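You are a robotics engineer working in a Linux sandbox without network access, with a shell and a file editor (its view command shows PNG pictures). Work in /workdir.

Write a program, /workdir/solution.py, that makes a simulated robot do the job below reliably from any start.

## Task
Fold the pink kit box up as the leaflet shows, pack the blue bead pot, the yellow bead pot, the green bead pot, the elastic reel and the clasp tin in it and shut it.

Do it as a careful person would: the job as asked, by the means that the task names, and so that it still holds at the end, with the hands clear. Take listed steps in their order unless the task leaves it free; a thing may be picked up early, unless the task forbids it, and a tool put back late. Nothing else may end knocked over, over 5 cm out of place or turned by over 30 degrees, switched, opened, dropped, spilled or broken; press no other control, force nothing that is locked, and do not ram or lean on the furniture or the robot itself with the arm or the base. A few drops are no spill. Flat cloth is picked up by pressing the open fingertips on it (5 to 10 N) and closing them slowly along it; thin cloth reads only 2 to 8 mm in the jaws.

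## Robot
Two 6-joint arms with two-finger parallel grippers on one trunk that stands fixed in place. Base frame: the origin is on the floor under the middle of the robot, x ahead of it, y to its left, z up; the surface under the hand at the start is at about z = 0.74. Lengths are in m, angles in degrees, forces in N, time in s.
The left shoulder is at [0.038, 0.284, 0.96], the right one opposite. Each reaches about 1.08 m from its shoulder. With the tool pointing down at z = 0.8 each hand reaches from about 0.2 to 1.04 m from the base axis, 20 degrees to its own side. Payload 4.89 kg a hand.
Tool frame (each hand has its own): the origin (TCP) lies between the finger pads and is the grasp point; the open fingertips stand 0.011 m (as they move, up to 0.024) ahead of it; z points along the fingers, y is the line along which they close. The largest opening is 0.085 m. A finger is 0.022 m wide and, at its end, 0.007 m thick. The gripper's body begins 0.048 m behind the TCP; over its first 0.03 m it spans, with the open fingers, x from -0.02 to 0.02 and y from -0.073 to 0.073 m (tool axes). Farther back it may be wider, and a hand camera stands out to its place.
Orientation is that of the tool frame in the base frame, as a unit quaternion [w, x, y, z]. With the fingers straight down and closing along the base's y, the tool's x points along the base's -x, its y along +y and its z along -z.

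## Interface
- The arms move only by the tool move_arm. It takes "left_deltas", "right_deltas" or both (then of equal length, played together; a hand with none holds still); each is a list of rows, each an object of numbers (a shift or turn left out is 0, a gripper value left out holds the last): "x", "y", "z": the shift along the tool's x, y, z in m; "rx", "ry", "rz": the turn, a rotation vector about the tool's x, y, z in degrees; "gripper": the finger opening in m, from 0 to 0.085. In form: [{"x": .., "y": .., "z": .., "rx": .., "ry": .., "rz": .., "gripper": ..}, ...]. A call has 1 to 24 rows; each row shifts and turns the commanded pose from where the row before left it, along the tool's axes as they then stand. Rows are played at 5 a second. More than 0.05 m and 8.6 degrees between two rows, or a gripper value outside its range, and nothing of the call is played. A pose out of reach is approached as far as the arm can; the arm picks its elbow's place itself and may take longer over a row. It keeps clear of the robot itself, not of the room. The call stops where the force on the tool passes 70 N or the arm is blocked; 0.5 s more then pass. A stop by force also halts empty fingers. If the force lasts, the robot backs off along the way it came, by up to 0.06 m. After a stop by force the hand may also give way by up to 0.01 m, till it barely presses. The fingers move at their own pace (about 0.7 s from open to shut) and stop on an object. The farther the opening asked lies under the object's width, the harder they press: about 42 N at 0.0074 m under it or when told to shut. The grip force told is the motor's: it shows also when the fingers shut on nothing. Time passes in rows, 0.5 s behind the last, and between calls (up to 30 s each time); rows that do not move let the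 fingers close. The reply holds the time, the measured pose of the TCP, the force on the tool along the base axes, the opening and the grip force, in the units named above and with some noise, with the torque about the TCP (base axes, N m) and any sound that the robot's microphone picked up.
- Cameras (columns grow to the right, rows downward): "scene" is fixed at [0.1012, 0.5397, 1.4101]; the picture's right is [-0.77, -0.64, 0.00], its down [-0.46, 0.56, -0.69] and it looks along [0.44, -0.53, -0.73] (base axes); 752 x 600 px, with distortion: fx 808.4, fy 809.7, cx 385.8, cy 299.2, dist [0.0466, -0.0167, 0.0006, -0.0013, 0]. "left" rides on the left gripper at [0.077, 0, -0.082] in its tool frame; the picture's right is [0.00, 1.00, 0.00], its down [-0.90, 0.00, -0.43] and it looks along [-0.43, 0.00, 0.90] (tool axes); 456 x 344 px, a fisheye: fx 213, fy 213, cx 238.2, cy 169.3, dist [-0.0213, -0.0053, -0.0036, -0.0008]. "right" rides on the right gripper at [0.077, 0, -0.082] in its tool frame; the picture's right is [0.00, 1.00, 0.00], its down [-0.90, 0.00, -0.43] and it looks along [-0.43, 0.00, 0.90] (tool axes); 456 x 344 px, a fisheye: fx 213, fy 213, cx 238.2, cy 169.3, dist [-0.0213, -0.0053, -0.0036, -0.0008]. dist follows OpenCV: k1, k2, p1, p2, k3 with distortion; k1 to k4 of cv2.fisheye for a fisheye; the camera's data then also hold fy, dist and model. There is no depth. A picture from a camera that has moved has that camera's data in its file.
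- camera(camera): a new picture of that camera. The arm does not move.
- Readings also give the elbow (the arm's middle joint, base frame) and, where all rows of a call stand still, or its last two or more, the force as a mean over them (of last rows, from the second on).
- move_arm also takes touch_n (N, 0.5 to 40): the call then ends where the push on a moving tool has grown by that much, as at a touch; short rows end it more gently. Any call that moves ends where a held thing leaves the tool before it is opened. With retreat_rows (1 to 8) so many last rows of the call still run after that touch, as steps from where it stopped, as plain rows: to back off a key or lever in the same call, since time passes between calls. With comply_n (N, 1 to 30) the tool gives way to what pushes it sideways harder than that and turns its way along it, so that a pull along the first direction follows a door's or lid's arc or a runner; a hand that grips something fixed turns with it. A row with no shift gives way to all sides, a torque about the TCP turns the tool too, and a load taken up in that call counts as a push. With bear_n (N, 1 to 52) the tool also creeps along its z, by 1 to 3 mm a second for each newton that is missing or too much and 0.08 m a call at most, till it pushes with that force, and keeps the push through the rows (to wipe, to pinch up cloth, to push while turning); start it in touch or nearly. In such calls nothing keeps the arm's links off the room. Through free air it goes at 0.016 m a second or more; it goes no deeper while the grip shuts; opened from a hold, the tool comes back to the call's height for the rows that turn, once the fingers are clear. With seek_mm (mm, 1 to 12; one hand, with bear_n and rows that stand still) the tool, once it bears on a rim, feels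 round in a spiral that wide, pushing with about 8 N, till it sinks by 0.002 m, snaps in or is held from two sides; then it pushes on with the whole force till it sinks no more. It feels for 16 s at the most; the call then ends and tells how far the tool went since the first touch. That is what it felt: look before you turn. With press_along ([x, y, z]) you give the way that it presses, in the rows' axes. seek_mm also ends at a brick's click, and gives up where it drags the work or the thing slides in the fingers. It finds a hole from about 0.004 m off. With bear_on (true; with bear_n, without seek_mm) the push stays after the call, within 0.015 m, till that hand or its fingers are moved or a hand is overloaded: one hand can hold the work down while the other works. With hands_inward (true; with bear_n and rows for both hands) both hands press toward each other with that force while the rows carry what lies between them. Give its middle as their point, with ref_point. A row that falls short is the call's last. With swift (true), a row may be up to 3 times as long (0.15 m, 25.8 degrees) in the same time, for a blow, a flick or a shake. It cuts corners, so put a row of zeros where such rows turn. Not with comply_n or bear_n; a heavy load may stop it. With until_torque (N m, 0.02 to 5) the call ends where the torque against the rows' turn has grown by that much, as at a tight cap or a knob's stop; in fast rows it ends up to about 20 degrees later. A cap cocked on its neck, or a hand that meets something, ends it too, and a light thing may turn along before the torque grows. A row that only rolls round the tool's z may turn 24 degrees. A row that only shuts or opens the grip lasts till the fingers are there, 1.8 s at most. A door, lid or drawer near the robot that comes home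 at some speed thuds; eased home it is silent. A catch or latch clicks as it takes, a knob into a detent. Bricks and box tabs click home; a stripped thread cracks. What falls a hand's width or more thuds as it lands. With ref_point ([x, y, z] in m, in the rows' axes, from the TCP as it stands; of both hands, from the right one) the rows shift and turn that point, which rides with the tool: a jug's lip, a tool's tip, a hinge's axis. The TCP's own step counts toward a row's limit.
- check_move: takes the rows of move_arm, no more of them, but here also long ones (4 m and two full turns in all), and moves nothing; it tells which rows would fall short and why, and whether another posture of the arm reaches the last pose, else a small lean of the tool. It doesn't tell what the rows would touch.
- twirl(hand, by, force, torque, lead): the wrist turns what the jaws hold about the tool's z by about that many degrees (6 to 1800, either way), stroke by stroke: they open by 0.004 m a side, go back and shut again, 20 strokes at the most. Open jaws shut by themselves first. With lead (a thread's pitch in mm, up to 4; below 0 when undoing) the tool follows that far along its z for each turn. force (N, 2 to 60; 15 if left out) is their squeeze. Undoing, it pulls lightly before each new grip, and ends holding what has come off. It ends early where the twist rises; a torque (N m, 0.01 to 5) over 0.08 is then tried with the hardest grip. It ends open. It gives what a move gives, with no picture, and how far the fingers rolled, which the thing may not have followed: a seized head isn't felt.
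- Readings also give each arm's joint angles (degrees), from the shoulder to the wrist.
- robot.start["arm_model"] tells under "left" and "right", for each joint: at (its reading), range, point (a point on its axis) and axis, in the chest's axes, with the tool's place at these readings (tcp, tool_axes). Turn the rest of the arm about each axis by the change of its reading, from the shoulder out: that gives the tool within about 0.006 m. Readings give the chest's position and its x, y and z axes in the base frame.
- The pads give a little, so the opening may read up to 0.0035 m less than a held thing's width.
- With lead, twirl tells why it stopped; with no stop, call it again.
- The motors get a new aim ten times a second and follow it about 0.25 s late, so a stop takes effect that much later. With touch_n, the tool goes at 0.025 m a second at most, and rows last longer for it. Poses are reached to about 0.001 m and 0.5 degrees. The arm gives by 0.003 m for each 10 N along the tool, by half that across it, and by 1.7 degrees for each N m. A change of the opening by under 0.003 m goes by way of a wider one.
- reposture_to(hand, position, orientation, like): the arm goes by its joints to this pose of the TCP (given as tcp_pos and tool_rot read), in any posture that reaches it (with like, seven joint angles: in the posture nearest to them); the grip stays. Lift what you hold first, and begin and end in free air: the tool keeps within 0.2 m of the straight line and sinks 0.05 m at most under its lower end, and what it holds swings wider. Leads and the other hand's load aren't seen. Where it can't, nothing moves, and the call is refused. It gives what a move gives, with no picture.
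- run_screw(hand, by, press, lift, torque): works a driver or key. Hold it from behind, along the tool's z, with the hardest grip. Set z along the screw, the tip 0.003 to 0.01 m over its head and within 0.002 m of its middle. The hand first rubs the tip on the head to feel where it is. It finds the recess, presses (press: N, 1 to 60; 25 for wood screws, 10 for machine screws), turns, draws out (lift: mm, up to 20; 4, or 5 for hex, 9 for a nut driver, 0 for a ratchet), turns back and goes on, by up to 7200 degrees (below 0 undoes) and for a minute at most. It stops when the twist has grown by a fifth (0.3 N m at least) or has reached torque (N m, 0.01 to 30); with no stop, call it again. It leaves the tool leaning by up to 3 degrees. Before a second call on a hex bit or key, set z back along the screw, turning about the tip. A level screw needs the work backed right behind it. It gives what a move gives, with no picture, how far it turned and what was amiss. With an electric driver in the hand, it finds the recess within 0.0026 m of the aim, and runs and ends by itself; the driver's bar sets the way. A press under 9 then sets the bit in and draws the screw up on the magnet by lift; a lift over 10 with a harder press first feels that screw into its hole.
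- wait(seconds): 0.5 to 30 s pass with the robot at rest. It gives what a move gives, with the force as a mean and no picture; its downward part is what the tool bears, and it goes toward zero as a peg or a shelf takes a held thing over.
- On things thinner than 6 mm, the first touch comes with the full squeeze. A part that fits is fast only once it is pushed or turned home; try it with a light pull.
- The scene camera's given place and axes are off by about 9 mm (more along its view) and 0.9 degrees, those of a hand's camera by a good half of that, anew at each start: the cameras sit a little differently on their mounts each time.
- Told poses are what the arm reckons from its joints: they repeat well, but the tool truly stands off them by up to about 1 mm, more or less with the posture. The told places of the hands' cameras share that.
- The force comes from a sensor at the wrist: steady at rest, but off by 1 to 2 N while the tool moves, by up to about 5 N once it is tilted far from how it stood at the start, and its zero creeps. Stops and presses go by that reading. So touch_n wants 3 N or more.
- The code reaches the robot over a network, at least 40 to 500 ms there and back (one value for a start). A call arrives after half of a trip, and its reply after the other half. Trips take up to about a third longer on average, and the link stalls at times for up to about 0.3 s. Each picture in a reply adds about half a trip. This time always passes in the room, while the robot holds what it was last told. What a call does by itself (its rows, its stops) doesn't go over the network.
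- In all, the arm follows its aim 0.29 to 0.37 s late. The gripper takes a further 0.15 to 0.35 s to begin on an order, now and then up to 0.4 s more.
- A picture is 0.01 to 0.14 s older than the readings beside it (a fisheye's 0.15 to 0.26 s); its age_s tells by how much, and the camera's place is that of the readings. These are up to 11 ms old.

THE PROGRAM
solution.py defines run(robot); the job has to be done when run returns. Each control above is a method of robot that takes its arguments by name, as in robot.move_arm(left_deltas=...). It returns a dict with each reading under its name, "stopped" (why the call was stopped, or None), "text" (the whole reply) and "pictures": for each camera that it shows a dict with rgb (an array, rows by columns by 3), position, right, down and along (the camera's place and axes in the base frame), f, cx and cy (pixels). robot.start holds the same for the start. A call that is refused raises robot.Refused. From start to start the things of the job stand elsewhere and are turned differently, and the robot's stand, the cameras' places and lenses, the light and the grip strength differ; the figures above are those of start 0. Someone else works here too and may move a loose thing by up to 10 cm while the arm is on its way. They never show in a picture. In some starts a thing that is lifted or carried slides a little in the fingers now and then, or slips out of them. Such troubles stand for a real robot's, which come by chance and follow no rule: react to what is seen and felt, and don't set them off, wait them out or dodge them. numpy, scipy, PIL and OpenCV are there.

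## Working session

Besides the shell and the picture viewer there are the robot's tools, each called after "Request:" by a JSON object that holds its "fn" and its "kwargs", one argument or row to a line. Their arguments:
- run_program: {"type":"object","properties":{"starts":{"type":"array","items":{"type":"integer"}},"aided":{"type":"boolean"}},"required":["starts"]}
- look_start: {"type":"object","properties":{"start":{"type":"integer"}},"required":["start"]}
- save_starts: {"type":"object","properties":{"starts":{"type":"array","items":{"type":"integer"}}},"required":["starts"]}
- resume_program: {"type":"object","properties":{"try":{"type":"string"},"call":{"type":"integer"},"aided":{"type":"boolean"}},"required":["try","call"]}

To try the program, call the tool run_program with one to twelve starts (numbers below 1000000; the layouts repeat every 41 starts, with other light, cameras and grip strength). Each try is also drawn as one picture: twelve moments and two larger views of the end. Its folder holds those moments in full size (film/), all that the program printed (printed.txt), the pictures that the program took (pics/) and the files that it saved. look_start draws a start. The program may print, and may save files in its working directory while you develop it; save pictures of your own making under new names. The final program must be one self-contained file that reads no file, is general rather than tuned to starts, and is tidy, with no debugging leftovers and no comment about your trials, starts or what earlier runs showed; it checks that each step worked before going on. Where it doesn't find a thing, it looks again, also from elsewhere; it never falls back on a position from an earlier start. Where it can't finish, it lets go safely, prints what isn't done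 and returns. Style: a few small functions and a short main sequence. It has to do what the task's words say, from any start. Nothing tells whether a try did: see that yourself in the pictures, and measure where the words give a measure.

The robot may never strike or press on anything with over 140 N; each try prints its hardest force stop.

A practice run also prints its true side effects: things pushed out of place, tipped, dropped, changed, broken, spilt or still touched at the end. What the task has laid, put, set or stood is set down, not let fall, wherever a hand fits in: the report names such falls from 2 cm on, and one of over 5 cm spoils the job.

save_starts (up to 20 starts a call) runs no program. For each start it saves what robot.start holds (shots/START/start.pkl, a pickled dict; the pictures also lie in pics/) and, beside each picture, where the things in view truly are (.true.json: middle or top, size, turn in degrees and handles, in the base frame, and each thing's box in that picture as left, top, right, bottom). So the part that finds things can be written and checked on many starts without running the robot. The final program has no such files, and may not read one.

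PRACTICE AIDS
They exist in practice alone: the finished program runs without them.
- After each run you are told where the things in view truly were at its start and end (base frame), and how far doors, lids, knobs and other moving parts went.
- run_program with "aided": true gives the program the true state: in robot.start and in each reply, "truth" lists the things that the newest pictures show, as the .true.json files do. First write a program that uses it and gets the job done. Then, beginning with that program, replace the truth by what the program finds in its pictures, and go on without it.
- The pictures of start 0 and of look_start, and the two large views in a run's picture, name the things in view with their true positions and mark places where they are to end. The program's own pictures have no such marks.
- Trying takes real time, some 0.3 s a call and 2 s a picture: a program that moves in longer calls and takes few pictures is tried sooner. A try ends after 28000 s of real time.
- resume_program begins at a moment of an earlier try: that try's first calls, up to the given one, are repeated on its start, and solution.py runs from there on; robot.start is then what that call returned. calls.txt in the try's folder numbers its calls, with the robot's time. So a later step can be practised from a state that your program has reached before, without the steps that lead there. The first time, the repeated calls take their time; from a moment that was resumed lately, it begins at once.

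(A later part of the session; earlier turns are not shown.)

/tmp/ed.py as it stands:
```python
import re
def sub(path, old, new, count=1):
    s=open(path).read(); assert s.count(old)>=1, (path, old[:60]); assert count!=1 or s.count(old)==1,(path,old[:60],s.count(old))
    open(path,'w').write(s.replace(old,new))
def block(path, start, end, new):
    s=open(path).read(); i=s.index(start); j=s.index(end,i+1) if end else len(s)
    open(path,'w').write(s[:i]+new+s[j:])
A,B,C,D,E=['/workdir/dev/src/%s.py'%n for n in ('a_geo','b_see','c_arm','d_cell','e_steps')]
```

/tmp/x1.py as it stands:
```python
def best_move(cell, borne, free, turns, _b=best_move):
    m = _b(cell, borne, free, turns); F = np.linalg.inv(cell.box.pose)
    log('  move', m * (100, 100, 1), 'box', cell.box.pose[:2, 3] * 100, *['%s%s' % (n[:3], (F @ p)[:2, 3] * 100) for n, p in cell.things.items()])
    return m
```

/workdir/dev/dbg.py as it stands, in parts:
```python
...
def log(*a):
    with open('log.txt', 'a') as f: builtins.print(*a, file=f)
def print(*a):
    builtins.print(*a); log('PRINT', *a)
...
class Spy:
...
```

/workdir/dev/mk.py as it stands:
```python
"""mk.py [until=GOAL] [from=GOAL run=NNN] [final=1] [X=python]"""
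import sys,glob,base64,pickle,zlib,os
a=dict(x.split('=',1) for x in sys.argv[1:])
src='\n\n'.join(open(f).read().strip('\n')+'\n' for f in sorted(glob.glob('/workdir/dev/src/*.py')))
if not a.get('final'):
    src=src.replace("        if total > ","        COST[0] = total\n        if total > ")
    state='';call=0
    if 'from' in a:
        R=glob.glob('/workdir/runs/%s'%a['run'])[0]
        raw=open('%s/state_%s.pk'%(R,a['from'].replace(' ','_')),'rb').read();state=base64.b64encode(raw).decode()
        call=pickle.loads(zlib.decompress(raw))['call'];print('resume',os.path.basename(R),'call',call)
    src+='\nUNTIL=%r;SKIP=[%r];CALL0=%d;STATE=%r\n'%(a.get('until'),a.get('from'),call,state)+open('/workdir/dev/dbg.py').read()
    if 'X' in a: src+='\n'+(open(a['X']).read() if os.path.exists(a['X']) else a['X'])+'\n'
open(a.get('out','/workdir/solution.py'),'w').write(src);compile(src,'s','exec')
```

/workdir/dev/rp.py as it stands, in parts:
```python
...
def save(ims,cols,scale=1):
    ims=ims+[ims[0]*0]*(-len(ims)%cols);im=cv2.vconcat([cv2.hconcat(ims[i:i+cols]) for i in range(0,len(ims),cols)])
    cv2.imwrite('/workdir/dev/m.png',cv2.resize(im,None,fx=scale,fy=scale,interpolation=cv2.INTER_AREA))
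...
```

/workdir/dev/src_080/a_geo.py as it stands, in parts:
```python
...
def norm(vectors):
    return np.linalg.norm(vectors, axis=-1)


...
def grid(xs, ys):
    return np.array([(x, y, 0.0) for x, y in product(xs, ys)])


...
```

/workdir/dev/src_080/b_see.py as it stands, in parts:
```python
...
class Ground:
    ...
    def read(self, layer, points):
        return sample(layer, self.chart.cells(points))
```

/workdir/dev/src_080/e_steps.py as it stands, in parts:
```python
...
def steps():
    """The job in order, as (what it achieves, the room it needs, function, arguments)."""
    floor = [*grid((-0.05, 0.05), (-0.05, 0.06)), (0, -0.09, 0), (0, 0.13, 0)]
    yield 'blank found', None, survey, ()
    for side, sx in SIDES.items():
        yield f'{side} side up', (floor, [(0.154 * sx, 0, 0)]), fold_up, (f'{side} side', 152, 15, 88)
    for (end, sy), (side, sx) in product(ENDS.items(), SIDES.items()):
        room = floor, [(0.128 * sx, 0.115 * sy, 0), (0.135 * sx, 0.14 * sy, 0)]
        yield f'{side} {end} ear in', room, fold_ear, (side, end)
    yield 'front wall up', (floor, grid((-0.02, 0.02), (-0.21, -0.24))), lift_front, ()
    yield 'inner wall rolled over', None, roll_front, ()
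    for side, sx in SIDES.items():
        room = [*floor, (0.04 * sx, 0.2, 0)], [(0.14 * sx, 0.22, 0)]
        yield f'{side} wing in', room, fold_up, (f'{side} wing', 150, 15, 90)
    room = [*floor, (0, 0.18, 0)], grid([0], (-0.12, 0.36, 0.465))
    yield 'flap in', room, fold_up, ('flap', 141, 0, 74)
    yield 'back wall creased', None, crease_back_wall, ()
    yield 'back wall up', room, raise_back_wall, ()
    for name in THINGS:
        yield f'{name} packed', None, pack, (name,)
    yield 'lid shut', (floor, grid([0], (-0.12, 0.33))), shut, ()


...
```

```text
truly, at the start (base frame, m): pink kit box middle [0.723, 0.017, 0.741], turned 142.0 degrees; bead pot middle [0.955, 0.126, 0.748], turned -141.0 degrees; pink kit box inside top [0.722, 0.015, 0.743], turned 142.0 degrees; bead pot middle [0.96, -0.017, 0.748], turned 66.0 degrees; bead pot middle [0.878, -0.056, 0.748], turned -97.0 degrees; elastic reel middle [0.836, -0.129, 0.748], turned -118.0 degrees; clasp tin middle [0.786, -0.219, 0.748], turned -24.0 degrees; pink kit box right front ear middle [0.709, 0.164, 0.741], turned to -0.0 degrees (shut 90.0, open 0.0); pink kit box left lid wing middle [0.663, -0.206, 0.741], turned to 0.0 degrees (shut 90.0, open 0.0); pink kit box inner wall middle [0.824, 0.145, 0.741], turned to 0.0 degrees (shut 90.0, open 0.0); pink kit box lid middle [0.594, -0.147, 0.741], turned to 0.0 degrees (shut 90.0, open 0.0); pink kit box lid flap middle [0.534, -0.223, 0.741], turned to -0.0 degrees (shut 90.0, open 0.0); pink kit box wall top middle [0.806, 0.123, 0.741], turned to -0.0 degrees (shut 90.0, open 0.0); pink kit box left back ear middle [0.737, -0.13, 0.741], turned to 0.0 degrees (shut 90.0, open 0.0); pink kit box front wall middle [0.789, 0.101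, 0.741], turned to -0.0 degrees (shut 90.0, open 0.0); pink kit box right side middle [0.643, 0.08, 0.741], turned to -0.0 degrees (shut 90.0, open 0.0)
truly, at the end (base frame, m): 
truly, parts that move: pink kit box right front ear turns from 90 (shut) to 0 (open) degrees: -0 at the start, -27.9 to 171.5 on the way, 89.6 at the end; pink kit box left lid wing turns from 90 (shut) to 0 (open) degrees: 0 at the start, 0 to 152 on the way, 90.8 at the end; pink kit box inner wall turns from 90 (shut) to 0 (open) degrees: 0 at the start, 0 to 100.1 on the way, 97.1 at the end; pink kit box lid turns from 90 (shut) to 0 (open) degrees: 0 at the start, -0.2 to 92.7 on the way, 92.7 at the end; pink kit box lid flap turns from 90 (shut) to 0 (open) degrees: -0 at the start, -1.5 to 140.9 on the way, 87 at the end; pink kit box wall top turns from 90 (shut) to 0 (open) degrees: -0 at the start, -0 to 97.2 on the way, 82 at the end; pink kit box left back ear turns from 90 (shut) to 0 (open) degrees: 0 at the start, -27.9 to 167.9 on the way, 89.4 at the end; pink kit box front wall turns from 90 (shut) to 0 (open) degrees: -0 at the start, -0.1 to 90.5 on the way, 89.5 at the end
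The box is packed and shut.

start 266: the program ran to its end; ended at 730 s after 330 calls; force stops 0; side effects: none; picture: runs/080_start266/film.png
truly, at the start (base frame, m): pink kit box middle [0.374, -0.128, 0.741], turned 157.0 degrees; bead pot middle [0.583, 0.01, 0.748], turned -156.0 degrees; pink kit box inside top [0.373, -0.13, 0.743], turned 157.0 degrees; bead pot middle [0.67, 0.179, 0.748], turned 4.0 degrees; bead pot middle [0.522, 0.073, 0.748], turned -93.0 degrees; elastic reel middle [0.588, -0.11, 0.748], turned -115.0 degrees; clasp tin middle [0.596, -0.256, 0.748], turned 135.0 degrees; pink kit box left back ear middle [0.427, -0.265, 0.741], turned to 0.0 degrees (shut 90.0, open 0.0); pink kit box left side middle [0.468, -0.167, 0.741], turned to -0.0 degrees (shut 90.0, open 0.0); pink kit box left lid wing middle [0.377, -0.358, 0.741], turned to 0.0 degrees (shut 90.0, open 0.0); orange t-shirt middle [0.487, 0.324, 0.77], its own corners (two of the hem, then the upper outer ends) [[0.505, 0.316, 0.745], [0.471, 0.375, 0.745], [0.449, 0.411, 0.749], [0.553, 0.251, 0.745]], the middle of its top edge [0.487, 0.439, 0.745], 24% lying open; leaflet middle [0.781, -0.103, 0.873], turned -90.0 degrees; grey basket middle [0.48, 0.34, 0.76], turned -90.0 degrees; pink kit box inner wall middle [0.437, 0.023, 0.741], turned to -0.0 degrees (shut 90.0, open 0.0); pink kit box back wall middle [0.333, -0.227, 0.741], turned to -0.0 degrees (shut 90.0, open 0.0); pink kit box left front ear middle [0.509, -0.068, 0.741], turned to -0.0 degrees (shut 90.0, open 0.0)
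truly, at the end (base frame, m): pink kit box middle [0.463, -0.106, 0.741], turned 165.0 degrees; orange t-shirt middle [0.487, 0.324, 0.77], its own corners (two of the hem, then the upper outer ends) [[0.505, 0.316, 0.745], [0.471, 0.375, 0.745], [0.449, 0.411, 0.749], [0.553, 0.251, 0.745]], the middle of its top edge [0.487, 0.439, 0.745], 24% lying open; grey basket middle [0.48, 0.34, 0.76], turned -90.0 degrees; pink kit box back wall middle [0.441, -0.186, 0.767], turned to 87.5 degrees (shut 90.0, open 0.0); pink kit box lid middle [0.461, -0.113, 0.792], turned to 92.4 degrees (shut 90.0, open 0.0); pink kit box left lid wing middle [0.531, -0.129, 0.772], turned to 90.1 degrees (shut 90.0, open 0.0); pink kit box left side middle [0.537, -0.126, 0.767], turned to 89.8 degrees (shut 90.0, open 0.0); pink kit box right lid wing middle [0.393, -0.091, 0.772], turned to 92.3 degrees (shut 90.0, open 0.0); pink kit box right side middle [0.389, -0.086, 0.767], turned to 89.8 degrees (shut 90.0, open 0.0)
truly, parts that move: pink kit box left back ear turns from 90 (shut) to 0 (open) degrees: 0 at the start, -39.4 to 168.5 on the way, 89.4 at the end; pink kit box left side turns from 90 (shut) to 0 (open) degrees: -0 at the start, -0 to 149.4 on the way, 89.8 at the end; pink kit box left lid wing turns from 90 (shut) to 0 (open) degrees: 0 at the start, 0 to 151 on the way, 90.1 at the end; pink kit box inner wall turns from 90 (shut) to 0 (open) degrees: -0 at the start, -0 to 100 on the way, 97.3 at the end; pink kit box back wall turns from 90 (shut) to 0 (open) degrees: -0 at the start, -0.2 to 87.5 on the way, 87.5 at the end; pink kit box left front ear turns from 90 (shut) to 0 (open) degrees: -0 at the start, -39.4 to 168.7 on the way, 89.6 at the end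; pink kit box wall top turns from 90 (shut) to 0 (open) degrees: -0 at the start, -0 to 97 on the way, 81.8 at the end; pink kit box front wall turns from 90 (shut) to 0 (open) degrees: -0 at the start, -0.1 to 90.6 on the way, 89.5 at the end
The box is packed and shut.

start 283: the program ran to its end; ended at 787 s after 300 calls; force stops 0; side effects: none; picture: runs/080_start283/film.png
truly, at the start (base frame, m): pink kit box middle [0.501, -0.122, 0.741], turned -11.0 degrees; bead pot middle [0.661, 0.161, 0.748], turned -144.0 degrees; pink kit box inside top [0.502, -0.12, 0.743], turned -11.0 degrees; bead pot middle [0.693, -0.055, 0.748], turned -82.0 degrees; bead pot middle [0.655, 0.009, 0.748], turned -157.0 degrees; elastic reel middle [0.612, 0.24, 0.748], turned 8.0 degrees; clasp tin middle [0.683, -0.16, 0.748], turned 101.0 degrees; orange t-shirt middle [0.537, 0.424, 0.77], its own corners (two of the hem, then the upper outer ends) [[0.555, 0.417, 0.745], [0.521, 0.475, 0.745], [0.499, 0.511, 0.749], [0.603, 0.351, 0.745]], the middle of its top edge [0.537, 0.539, 0.745], 24% lying open; pink kit box lid flap middle [0.558, 0.178, 0.741], turned to 0.0 degrees (shut 90.0, open 0.0); pink kit box right front ear middle [0.581, -0.246, 0.741], turned to -0.0 degrees (shut 90.0, open 0.0); grey basket middle [0.53, 0.44, 0.76], turned -90.0 degrees; pink kit box right lid wing middle [0.63, 0.069, 0.741], turned to 0.0 degrees (shut 90.0, open 0.0); pink kit box inner wall middle [0.471, -0.282, 0.741], turned to -0.0 degrees (shut 90.0, open 0.0); pink kit box wall top middle [0.476, -0.254, 0.741], turned to -0.0 degrees (shut 90.0, open 0.0); pink kit box right side middle [0.601, -0.14, 0.741], turned to -0.0 degrees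 (shut 90.0, open 0.0); pink kit box front wall middle [0.482, -0.226, 0.741], turned to -0.0 degrees (shut 90.0, open 0.0)
truly, at the end (base frame, m): pink kit box middle [0.441, -0.115, 0.741], turned 7.0 degrees; orange t-shirt middle [0.537, 0.424, 0.77], its own corners (two of the hem, then the upper outer ends) [[0.555, 0.417, 0.745], [0.521, 0.475, 0.745], [0.499, 0.511, 0.749], [0.603, 0.351, 0.745]], the middle of its top edge [0.537, 0.539, 0.745], 24% lying open; grey basket middle [0.53, 0.44, 0.76], turned -90.0 degrees; pink kit box wall top middle [0.451, -0.193, 0.792], turned to 86.5 degrees (shut 90.0, open 0.0); pink kit box front wall middle [0.451, -0.196, 0.767], turned to 89.4 degrees (shut 90.0, open 0.0); pink kit box lid flap middle [0.45, -0.185, 0.772], turned to 87.4 degrees (shut 90.0, open 0.0); pink kit box inner wall middle [0.45, -0.189, 0.767], turned to 92.6 degrees (shut 90.0, open 0.0); pink kit box lid middle [0.44, -0.108, 0.792], turned to 92.2 degrees (shut 90.0, open 0.0); pink kit box left lid wing middle [0.369, -0.12, 0.773], turned to 88.4 degrees (shut 90.0, open 0.0); pink kit box left side middle [0.365, -0.124, 0.767], turned to 89.6 degrees (shut 90.0, open 0.0); pink kit box right lid wing middle [0.513, -0.102, 0.773], turned to 87.9 degrees (shut 90.0, open 0.0); pink kit box right side middle [0.517, -0.106, 0.767], turned to 89.6 degrees (shut 90.0, open 0.0)
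truly, parts that move: pink kit box lid flap turns from 90 (shut) to 0 (open) degrees: 0 at the start, 0 to 143.7 on the way, 87.4 at the end; pink kit box right front ear turns from 90 (shut) to 0 (open) degrees: -0 at the start, -27.9 to 167.5 on the way, 89.6 at the end; pink kit box right lid wing turns from 90 (shut) to 0 (open) degrees: 0 at the start, 0 to 146.7 on the way, 87.9 at the end; pink kit box inner wall turns from 90 (shut) to 0 (open) degrees: -0 at the start, -0 to 99.4 on the way, 92.6 at the end; pink kit box wall top turns from 90 (shut) to 0 (open) degrees: -0 at the start, -0 to 97.3 on the way, 86.5 at the end; pink kit box right side turns from 90 (shut) to 0 (open) degrees: -0 at the start, -0 to 146.4 on the way, 89.6 at the end; pink kit box front wall turns from 90 (shut) to 0 (open) degrees: -0 at the start, -0.1 to 90.5 on the way, 89.4 at the end; pink kit box lid turns from 90 (shut) to 0 (open) degrees: 0 at the start, -0.2 to 92.2 on the way, 92.2 at the end
The box is packed and shut.
```

```bash
cd /workdir && cat > /tmp/ver.py <<'EOF'
import sys,glob,json,numpy as np
from PIL import Image,ImageDraw
runs=sorted(glob.glob('/workdir/runs/%s_*'%sys.argv[1]))
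w,h=228,172
im=Image.new('RGB',(w*6,h*((len(runs)+2)//3)))
for i,R in enumerate(runs):
    n=sorted(glob.glob(R+'/pics/*.png')); num=[int(k.split('/')[-1][:3]) for k in n]
    single=[k for k,a in zip(n,num) if a-1 not in num and a+1 not in num]
    def pinkish(k):
        a=np.asarray(Image.open(k).convert('RGB'))[40:220,120:340].astype(int); return ((a[...,0]>a[...,1]+25)&(a[...,2]>a[...,1])).sum()
    for j,k in enumerate((single[-1],max(n[-2:],key=pinkish))):
        p=Image.open(k).crop((68,10,388,251)).resize((w,h)); ImageDraw.Draw(p).text((2,2),R[-3:],fill='yellow'); im.paste(p,(w*(2*(i%3)+j),h*(i//3)))
im.save('/tmp/m.png')
EOF
python3 /tmp/ver.py 080; tail -45 runs/080_start247/calls.txt | tr '\n' ';'
```

```text
296 763.2 s move_arm;297 768.0 s move_arm;298 768.5 s camera;299 769.1 s camera;300 772.1 s move_arm;301 774.2 s move_arm;302 776.2 s move_arm;303 778.7 s move_arm;304 783.7 s move_arm;305 788.9 s move_arm;306 790.7 s move_arm;307 793.0 s move_arm;308 793.4 s camera;309 794.1 s camera;310 801.4 s move_arm;311 801.8 s camera;312 804.5 s move_arm;313 806.5 s move_arm;314 808.4 s move_arm;315 811.6 s move_arm;316 813.2 s move_arm;317 814.9 s move_arm;318 815.3 s camera;319 815.9 s camera;320 823.7 s move_arm;321 824.1 s camera;322 824.8 s camera;323 827.5 s move_arm;324 829.5 s move_arm;325 831.6 s move_arm;326 834.0 s move_arm;327 839.1 s move_arm;328 844.2 s move_arm;329 846.3 s move_arm;330 849.0 s move_arm;331 852.1 s move_arm;332 854.7 s move_arm;333 856.5 s move_arm;334 859.8 s move_arm;335 870.8 s wait;336 873.6 s move_arm;337 875.2 s move_arm;338 875.6 s camera;339 876.3 s camera;340 882.4 s move_arm;
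```

View /tmp/m.png

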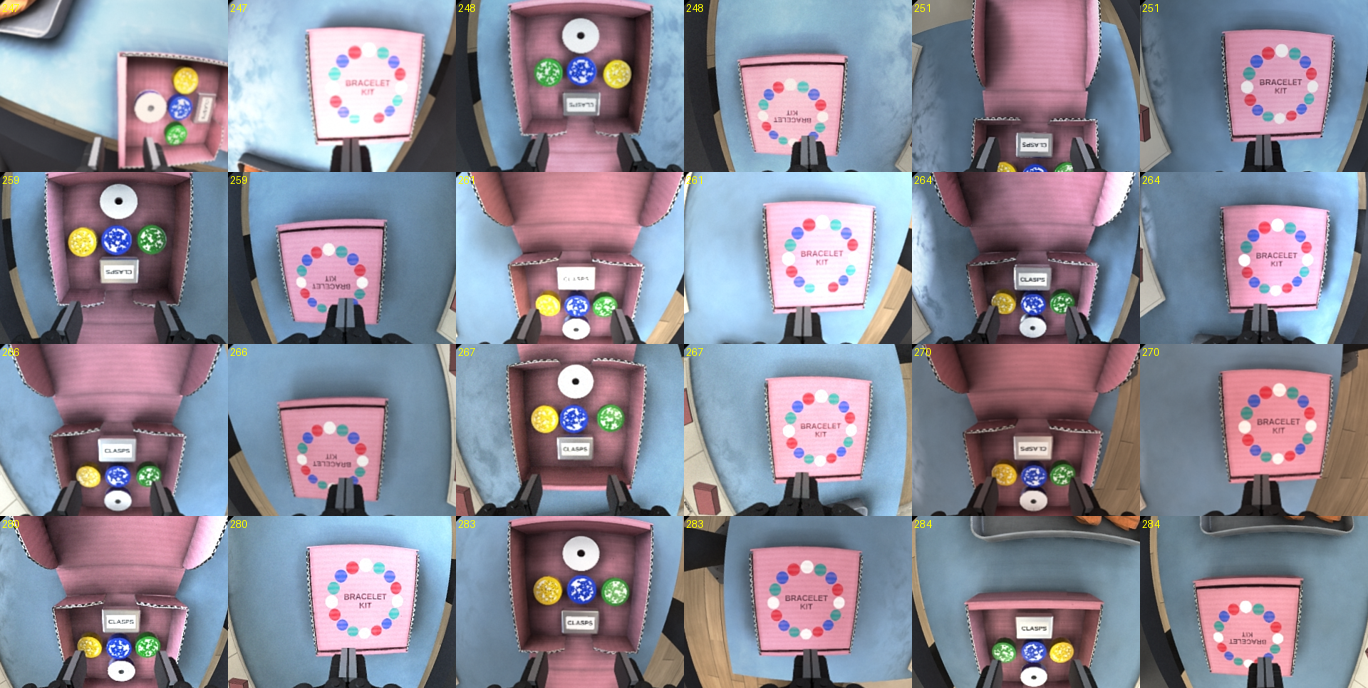

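View /workdir/runs/080_start247/film.png

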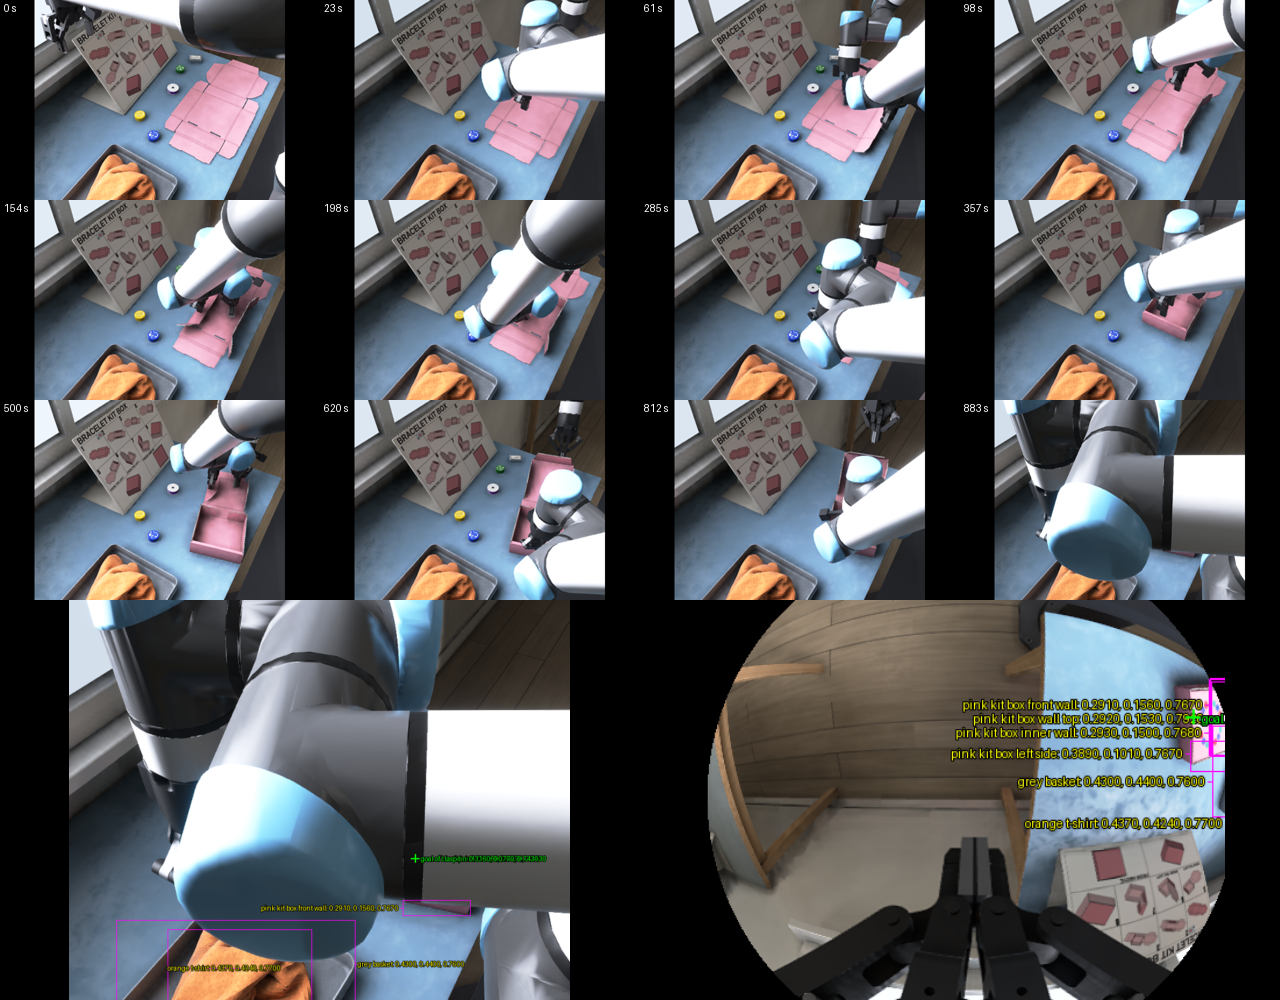

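```bash
cd /workdir && cat > solution.py <<'EOF'
def run(robot):
    print(robot.start['text'][:1800])
    robot.camera(camera='scene'); robot.camera(camera='left'); robot.camera(camera='right')
EOF
```

```text
(no output)
```

Request:
{"fn": "resume_program", "kwargs": {
  "try": "080_start247",
  "call": 305
}}

```text
start 247: the program ran to its end; ended at 791 s after 3 calls; force stops 0; side effects: kit box roll is still touched; kit box lid is still touched; picture: runs/081_start247/film.png
truly, at the start (base frame, m): pink kit box middle [0.341, 0.008, 0.741], turned -180.0 degrees; bead pot middle [0.466, 0.201, 0.748], turned -145.0 degrees; pink kit box inside top [0.341, 0.007, 0.743], turned -180.0 degrees; bead pot middle [0.553, 0.153, 0.748], turned -145.0 degrees; bead pot middle [0.556, -0.137, 0.748], turned 127.0 degrees; elastic reel middle [0.523, -0.021, 0.748], turned -111.0 degrees; clasp tin middle [0.534, -0.232, 0.748], turned -153.0 degrees; pink kit box left lid wing middle [0.433, -0.203, 0.741], turned to 0.0 degrees (shut 90.0, open 0.0); pink kit box lid flap middle [0.342, -0.297, 0.741], turned to 0.0 degrees (shut 90.0, open 0.0); pink kit box lid middle [0.342, -0.2, 0.741], turned to 0.0 degrees (shut 90.0, open 0.0); pink kit box left back ear middle [0.443, -0.098, 0.741], turned to 0.0 degrees (shut 90.0, open 0.0); leaflet middle [0.714, -0.028, 0.873], turned -87.0 degrees; pink kit box back wall middle [0.342, -0.099, 0.741], turned to -0.0 degrees (shut 90.0, open 0.0); pink kit box right lid wing middle [0.251, -0.203, 0.741], turned to 0.0 degrees (shut 90.0, open 0.0); pink kit box left front ear middle [0.443, 0.116, 0.741], turned to -0.0 degrees (shut 90.0, open 0.0); orange t-shirt middle [0.437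, 0.424, 0.77], its own corners (two of the hem, then the upper outer ends) [[0.455, 0.416, 0.745], [0.421, 0.475, 0.745], [0.399, 0.511, 0.749], [0.503, 0.351, 0.745]], the middle of its top edge [0.437, 0.539, 0.745], 24% lying open
truly, at the end (base frame, m): pink kit box middle [0.289, 0.088, 0.741], turned -164.0 degrees; bead pot middle [0.334, 0.091, 0.751], turned -130.0 degrees; bead pot middle [0.249, 0.068, 0.751], turned 117.0 degrees; elastic reel middle [0.282, 0.126, 0.751], turned -57.0 degrees; pink kit box wall top middle [0.268, 0.162, 0.792], turned to 83.1 degrees (shut 90.0, open 0.0); pink kit box front wall middle [0.267, 0.166, 0.767], turned to 90.5 degrees (shut 90.0, open 0.0); pink kit box lid middle [0.296, 0.062, 0.845], turned to 45.5 degrees (shut 90.0, open 0.0); pink kit box left lid wing middle [0.361, 0.097, 0.833], turned to 91.5 degrees (shut 90.0, open 0.0); pink kit box lid flap middle [0.277, 0.132, 0.888], turned to 73.8 degrees (shut 90.0, open 0.0); pink kit box right lid wing middle [0.223, 0.058, 0.833], turned to 90.2 degrees (shut 90.0, open 0.0); pink kit box right side middle [0.216, 0.067, 0.767], turned to 89.8 degrees (shut 90.0, open 0.0); pink kit box left side middle [0.363, 0.108, 0.767], turned to 89.8 degrees (shut 90.0, open 0.0); pink kit box back wall middle [0.311, 0.009, 0.767], turned to 90.5 degrees (shut 90.0, open 0.0); orange t-shirt middle [0.437, 0.424, 0.77], its own corners (two of the hem, then the upper outer ends) [[0.455, 0.416, 0.745], [0.421, 0.475, 0.745], [0.399, 0.511, 0.749], [0.503, 0.351, 0.745]], the middle of its top edge [0.437, 0.539, 0.745], 24% lying open; grey basket middle [0.43, 0.44, 0.76], turned -90.0 degrees; leaflet middle [0.714, -0.028, 0.873], turned -87.0 degrees
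truly, parts that move: pink kit box left lid wing turns from 90 (shut) to 0 (open) degrees: 0 at the start, 0 to 153.1 on the way, 91.5 at the end; pink kit box lid flap turns from 90 (shut) to 0 (open) degrees: 0 at the start, 0 to 144.8 on the way, 73.8 at the end; pink kit box lid turns from 90 (shut) to 0 (open) degrees: 0 at the start, -1.4 to 45.5 on the way, 45.5 at the end; pink kit box left back ear turns from 90 (shut) to 0 (open) degrees: 0 at the start, -38.6 to 170.9 on the way, 89.9 at the end; pink kit box back wall turns from 90 (shut) to 0 (open) degrees: -0 at the start, -0.2 to 90.5 on the way, 90.5 at the end; pink kit box right lid wing turns from 90 (shut) to 0 (open) degrees: 0 at the start, 0 to 151 on the way, 90.2 at the end; pink kit box left front ear turns from 90 (shut) to 0 (open) degrees: -0 at the start, -38.7 to 171.3 on the way, 90 at the end; pink kit box inner wall turns from 90 (shut) to 0 (open) degrees: 0 at the start, 0 to 100.2 on the way, 96 at the end
time_s: 788.9
left_tcp_pos: [0.265, 0.167, 0.8159]
left_tool_rot: [0.088, 0.6, 0.794, -0.032]
left_wrist_force: [-2.3, -0.1, 19.9]
left_moment: [-0.1, 0.11, -0.03]
left_finger_gap: 0.0
left_grasp_force: 15.2
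left_joint angles: [21.4, -5.2, 0.0, 156.8, 160.4, 83.8, -52.2]
left_elbow: [0.0209, 0.4279, 1.3832]
right_tcp_pos: [0.324, 0.0742, 0.8871]
right_tool_rot: [-0.058, 0.794, -0.594, -0.12]
right_wrist_force: [1.5, 0.4, 1.5]
right_moment: [-0.15, 0.05, 0.0]
right_finger_gap: 0.0
right_grasp_force: 20.5
right_joint angles: [41.4, 15.4, 0.0, 115.3, 134.5, 75.2, -64.4]
right_elbow: [0.14, -0.3399, 1.3699]
right joints allow a turn about the tool's z of: [240.0, -110.0]
chest position: [-0.0001, -0.0001, 0.96]
chest axes: [[1.0, 0.0, 0.0002], [0.0, 1.0, 0.0001], [-0.0002, -0.0001, 1.0]]
```

```bash
cd /workdir && cp dev/final_080.py solution.py
```

```text
(no output)
```

```bash
cd /workdir && python3 - <<'EOF'
exec(open('/tmp/ed.py').read())
sub(E,"(floor, grid([0], (-0.12, 0.33)))","(floor, grid([0], (-0.16, 0.33)))")
EOF
cat >> /tmp/x1.py <<'EOF'
def note2(s, rep, _n=Spy.note):
    old = s.truth.get('grey basket'); _n(s, rep); new = s.truth.get('grey basket')
    if old and norm(np.subtract(old['centre'], new['centre'])) > 0.0003: log('PRINT basket moved between', old['n'], new['n'], np.subtract(new['centre'], old['centre']) * 1e3)
Spy.note = note2
EOF
python3 dev/mk.py X=/tmp/x1.py
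```

```text
(no output)
```

Request:
{"fn": "run_program", "kwargs": {
  "starts": [264,247],
  "aided": true
}}

```text
start 264: the program ran to its end; ended at 753 s after 339 calls; force stops 0; side effects: none; picture: runs/082_start264/film.png
truly, at the start (base frame, m): pink kit box middle [0.342, -0.01, 0.741], turned -173.0 degrees; bead pot middle [0.525, -0.236, 0.748], turned -165.0 degrees; pink kit box inside top [0.342, -0.011, 0.743], turned -173.0 degrees; bead pot middle [0.532, 0.145, 0.748], turned 112.0 degrees; bead pot middle [0.527, -0.065, 0.748], turned 3.0 degrees; elastic reel middle [0.531, 0.03, 0.748], turned -44.0 degrees; clasp tin middle [0.574, -0.308, 0.748], turned 70.0 degrees; pink kit box left lid wing middle [0.458, -0.208, 0.741], turned to 0.0 degrees (shut 90.0, open 0.0); leaflet middle [0.725, -0.032, 0.873], turned -80.0 degrees; pink kit box lid flap middle [0.379, -0.312, 0.741], turned to 0.0 degrees (shut 90.0, open 0.0); pink kit box lid middle [0.367, -0.216, 0.741], turned to 0.0 degrees (shut 90.0, open 0.0); pink kit box left back ear middle [0.456, -0.103, 0.741], turned to 0.0 degrees (shut 90.0, open 0.0); pink kit box left front ear middle [0.429, 0.109, 0.741], turned to -0.0 degrees (shut 90.0, open 0.0); orange t-shirt middle [0.437, 0.374, 0.77], its own corners (two of the hem, then the upper outer ends) [[0.455, 0.366, 0.745], [0.421, 0.425, 0.745], [0.399, 0.461, 0.749], [0.503, 0.301, 0.745]], the middle of its top edge [0.437, 0.489, 0.745], 24% lying open; pink kit box right lid wing middle [0.277, -0.231, 0.741], turned to 0.0 degrees (shut 90.0, open 0.0); pink kit box back wall middle [0.355, -0.116, 0.741], turned to -0.0 degrees (shut 90.0, open 0.0)
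truly, at the end (base frame, m): pink kit box middle [0.367, 0.047, 0.741], turned -178.0 degrees; pink kit box inside top [0.367, 0.045, 0.743], turned -178.0 degrees; orange t-shirt middle [0.437, 0.374, 0.77], its own corners (two of the hem, then the upper outer ends) [[0.455, 0.366, 0.745], [0.421, 0.425, 0.745], [0.399, 0.461, 0.749], [0.503, 0.301, 0.745]], the middle of its top edge [0.437, 0.489, 0.745], 24% lying open; grey basket middle [0.43, 0.39, 0.76], turned -90.0 degrees; pink kit box wall top middle [0.364, 0.126, 0.792], turned to 82.3 degrees (shut 90.0, open 0.0); pink kit box front wall middle [0.364, 0.129, 0.767], turned to 89.5 degrees (shut 90.0, open 0.0); pink kit box inner wall middle [0.364, 0.122, 0.768], turned to 96.8 degrees (shut 90.0, open 0.0); pink kit box lid flap middle [0.365, 0.117, 0.77], turned to 86.9 degrees (shut 90.0, open 0.0)
truly, parts that move: pink kit box left lid wing turns from 90 (shut) to 0 (open) degrees: 0 at the start, 0 to 157.2 on the way, 94.1 at the end; pink kit box lid flap turns from 90 (shut) to 0 (open) degrees: 0 at the start, 0 to 143.6 on the way, 86.9 at the end; pink kit box lid turns from 90 (shut) to 0 (open) degrees: 0 at the start, -0.2 to 92.8 on the way, 92.8 at the end; pink kit box left back ear turns from 90 (shut) to 0 (open) degrees: 0 at the start, -39.9 to 168.4 on the way, 89.4 at the end; pink kit box left front ear turns from 90 (shut) to 0 (open) degrees: -0 at the start, -39.9 to 169.2 on the way, 89.6 at the end; pink kit box right lid wing turns from 90 (shut) to 0 (open) degrees: 0 at the start, 0 to 150.9 on the way, 90.1 at the end; pink kit box back wall turns from 90 (shut) to 0 (open) degrees: -0 at the start, -0.1 to 35.6 on the way, 35.6 at the end; pink kit box inner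 wall turns from 90 (shut) to 0 (open) degrees: 0 at the start, 0 to 102.3 on the way, 96.8 at the end
The box is packed and shut.

start 247: the program ran to its end; ended at 832 s after 319 calls; force stops 0; side effects: none; picture: runs/082_start247/film.png
truly, at the start (base frame, m): pink kit box middle [0.341, 0.008, 0.741], turned -180.0 degrees; bead pot middle [0.466, 0.201, 0.748], turned -145.0 degrees; pink kit box inside top [0.341, 0.007, 0.743], turned -180.0 degrees; bead pot middle [0.553, 0.153, 0.748], turned -145.0 degrees; bead pot middle [0.556, -0.137, 0.748], turned 127.0 degrees; elastic reel middle [0.523, -0.021, 0.748], turned -111.0 degrees; clasp tin middle [0.534, -0.232, 0.748], turned -153.0 degrees; pink kit box left lid wing middle [0.433, -0.203, 0.741], turned to 0.0 degrees (shut 90.0, open 0.0); pink kit box lid flap middle [0.342, -0.297, 0.741], turned to 0.0 degrees (shut 90.0, open 0.0); pink kit box lid middle [0.342, -0.2, 0.741], turned to 0.0 degrees (shut 90.0, open 0.0); pink kit box left back ear middle [0.443, -0.098, 0.741], turned to 0.0 degrees (shut 90.0, open 0.0); leaflet middle [0.714, -0.028, 0.873], turned -87.0 degrees; pink kit box back wall middle [0.342, -0.099, 0.741], turned to -0.0 degrees (shut 90.0, open 0.0); pink kit box right lid wing middle [0.251, -0.203, 0.741], turned to 0.0 degrees (shut 90.0, open 0.0); pink kit box left front ear middle [0.443, 0.116, 0.741], turned to -0.0 degrees (shut 90.0, open 0.0); orange t-shirt middle [0.437, 0.424, 0.77], its own corners (two of the hem, then the upper outer ends) [[0.455, 0.416, 0.745], [0.421, 0.475, 0.745], [0.399, 0.511, 0.749], [0.503, 0.351, 0.745]], the middle of its top edge [0.437, 0.539, 0.745], 24% lying open
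truly, at the end (base frame, m): pink kit box inside top [0.334, 0.049, 0.743], turned -163.0 degrees; orange t-shirt middle [0.437, 0.424, 0.77], its own corners (two of the hem, then the upper outer ends) [[0.455, 0.416, 0.745], [0.421, 0.475, 0.745], [0.399, 0.511, 0.749], [0.503, 0.351, 0.745]], the middle of its top edge [0.437, 0.539, 0.745], 24% lying open; grey basket middle [0.43, 0.44, 0.76], turned -90.0 degrees; pink kit box wall top middle [0.311, 0.126, 0.792], turned to 87.4 degrees (shut 90.0, open 0.0); pink kit box front wall middle [0.311, 0.129, 0.767], turned to 89.4 degrees (shut 90.0, open 0.0); pink kit box inner wall middle [0.313, 0.123, 0.767], turned to 91.8 degrees (shut 90.0, open 0.0); pink kit box lid flap middle [0.314, 0.118, 0.769], turned to 86.4 degrees (shut 90.0, open 0.0)
truly, parts that move: pink kit box left lid wing turns from 90 (shut) to 0 (open) degrees: 0 at the start, 0 to 152.3 on the way, 91.1 at the end; pink kit box lid flap turns from 90 (shut) to 0 (open) degrees: 0 at the start, 0 to 143.6 on the way, 86.4 at the end; pink kit box lid turns from 90 (shut) to 0 (open) degrees: 0 at the start, -1.3 to 93.4 on the way, 93.4 at the end; pink kit box left back ear turns from 90 (shut) to 0 (open) degrees: 0 at the start, -35.6 to 170.2 on the way, 89.4 at the end; pink kit box back wall turns from 90 (shut) to 0 (open) degrees: -0 at the start, -0.3 to 36.1 on the way, 36.1 at the end; pink kit box right lid wing turns from 90 (shut) to 0 (open) degrees: 0 at the start, 0 to 150.3 on the way, 89.8 at the end; pink kit box left front ear turns from 90 (shut) to 0 (open) degrees: -0 at the start, -35.7 to 169.7 on the way, 89.6 at the end; pink kit box inner wall turns from 90 (shut) to 0 (open) degrees: 0 at the start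, 0 to 100.2 on the way, 91.8 at the end
The box is packed and shut.
```

```bash
cd /workdir && cp dev/final_080.py solution.py; for d in runs/082_*; do echo $d; grep -E "PRINT|^  move \[|FINAL|==|cost [1-9][0-9]+\." $d/log.txt | grep -v "move \[0. 0. 0.\]" | sed 's/ yel.*//; s/ blu\[.*//; s/ ela\[.*//; s/ cla\[.*//; s/ gre\[.*//; s/ t [0-9]* real.*//' | cut -c1-130 | tr '\n' '|' | sed 's/==/\n==/g'; done
```

```text
runs/082_start247

== blank found  call 0|
== right side up  call 14|  move [-1.  0.  0.] box [34.2  0.8]|
== left side up  call 37|  move [ 4. -1.  0.] box [35.1  1. ]|
== right back ear in  call 60|  move [-2.  1.  0.] box [32.5  1.2]|
== left back ear in  call 78|
== right front ear in  call 87|
== left front ear in  call 99|
== front wall up  call 109|
== inner wall rolled over  call 123|
== right wing in  call 136|  move [ 3. -7. 20.] box [34.2  0.8]|
== left wing in  call 162|
== flap in  call 177|
== back wall creased  call 191|  191 choose right spin 0 at [0. 0.] | other tip [-0.  -8.3  5.3] lean [  3. -10.] yaw -135 | cost 18.2 (0.0s)|
== back wall up  call 204|  204 choose right spin 180 at [3.  8.2] | other tip [ 0.  -8.3  5.3] lean [  3. -10.] yaw -135 | cost 17.9 (0.0s)|
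== blue bead pot packed  call 218|
==|
== green bead pot packed  call 248|
== elastic reel packed  call 261|
== clasp tin packed  call 274|
== lid shut  call 287|  move [-1.  3. -5.] box [31.4  7.5]|  297 choose right spin 0 at [-3.   8.2] | other tip [ 0.  -8.3  5.3] lean [  3. -18.] yaw -90 | cost 21.1 (0.0s)|
== hands clear  call 317|FINAL fw89 wt87 iw92 bw36 lid93 flap86 rs90 rw90 rbe89 rfe90 ls90 lw91 lbe89 lfe90|FINAL 316 b-2,8,11 b-41,8,11 b43,9,11 c1,50,11 e-1,-40,11|PRINT The box is packed and shut.|runs/082_start264

== blank found  call 0|
== right side up  call 14|  move [-1.  9.  0.] box [34.1 -1. ]|
== left side up  call 37|  move [7. 0. 0.] box [36.3 -7.7]|  37 choose right spin 0 at [0. 0.] | other tip [ -5.4 -17.9  16.6] lean [ -7. -11.] yaw -27 | cost 10.1 (0.0s)|
== right back ear in  call 60|  move [-3. -9.  0.] box [31.1 -8.3]|  move [-1. -3.  0.] box [32.4 -2.3]|
== left back ear in  call 86|
== right front ear in  call 95|  move [-1. 12.  0.] box [32.8 -0.4]|
== left front ear in  call 115|
== front wall up  call 125|
== inner wall rolled over  call 139|
== right wing in  call 154|  move [ -5. -13. -20.] box [35.5 -9.5]|
== left wing in  call 180|
== flap in  call 195|  move [ 2.  0. 10.] box [38.1  4.2]|
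== back wall creased  call 219|  219 choose right spin 0 at [0. 0.] | other tip [ 0.  -8.3  5.3] lean [  3. -10.] yaw -45 | cost 18.5 (0.0s)|
== back wall up  call 232|  232 choose right spin 180 at [0.  8.2] | other tip [-0.  -8.3  5.3] lean [  3. -10.] yaw -45 | cost 17.8 (0.0s)|
== blue bead pot packed  call 247|
==|
== green bead pot packed  call 277|
== elastic reel packed  call 290|
== clasp tin packed  call 303|
== lid shut  call 317|  317 choose right spin 0 at [-3.   8.2] | other tip [-0.  -8.3  5.3] lean [  3. -26.] yaw -91 | cost 19.2 (0.0s)|
== hands clear  call 337|FINAL fw90 wt82 iw97 bw36 lid93 flap87 rs90 rw90 rbe88 rfe90 ls90 lw94 lbe89 lfe90|FINAL 336 b-41,7,11 b0,5,11 b44,6,11 c1,48,11 e1,-40,11|PRINT The box is packed and shut.|
```

```bash
cd /workdir && python3 dev/mk.py final=1 && cp solution.py dev/final_083.py && diff dev/final_080.py solution.py; wc solution.py; python3 -m py_compile solution.py && echo ok; grep -n "open(\|truth\|imwrite\|\.save\|pickle" solution.py
```

```text
1345c1345
<     yield 'lid shut', (floor, grid([0], (-0.12, 0.33))), shut, ()
---
>     yield 'lid shut', (floor, grid([0], (-0.16, 0.33))), shut, ()
 1386  7899 64325 solution.py
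ok
```

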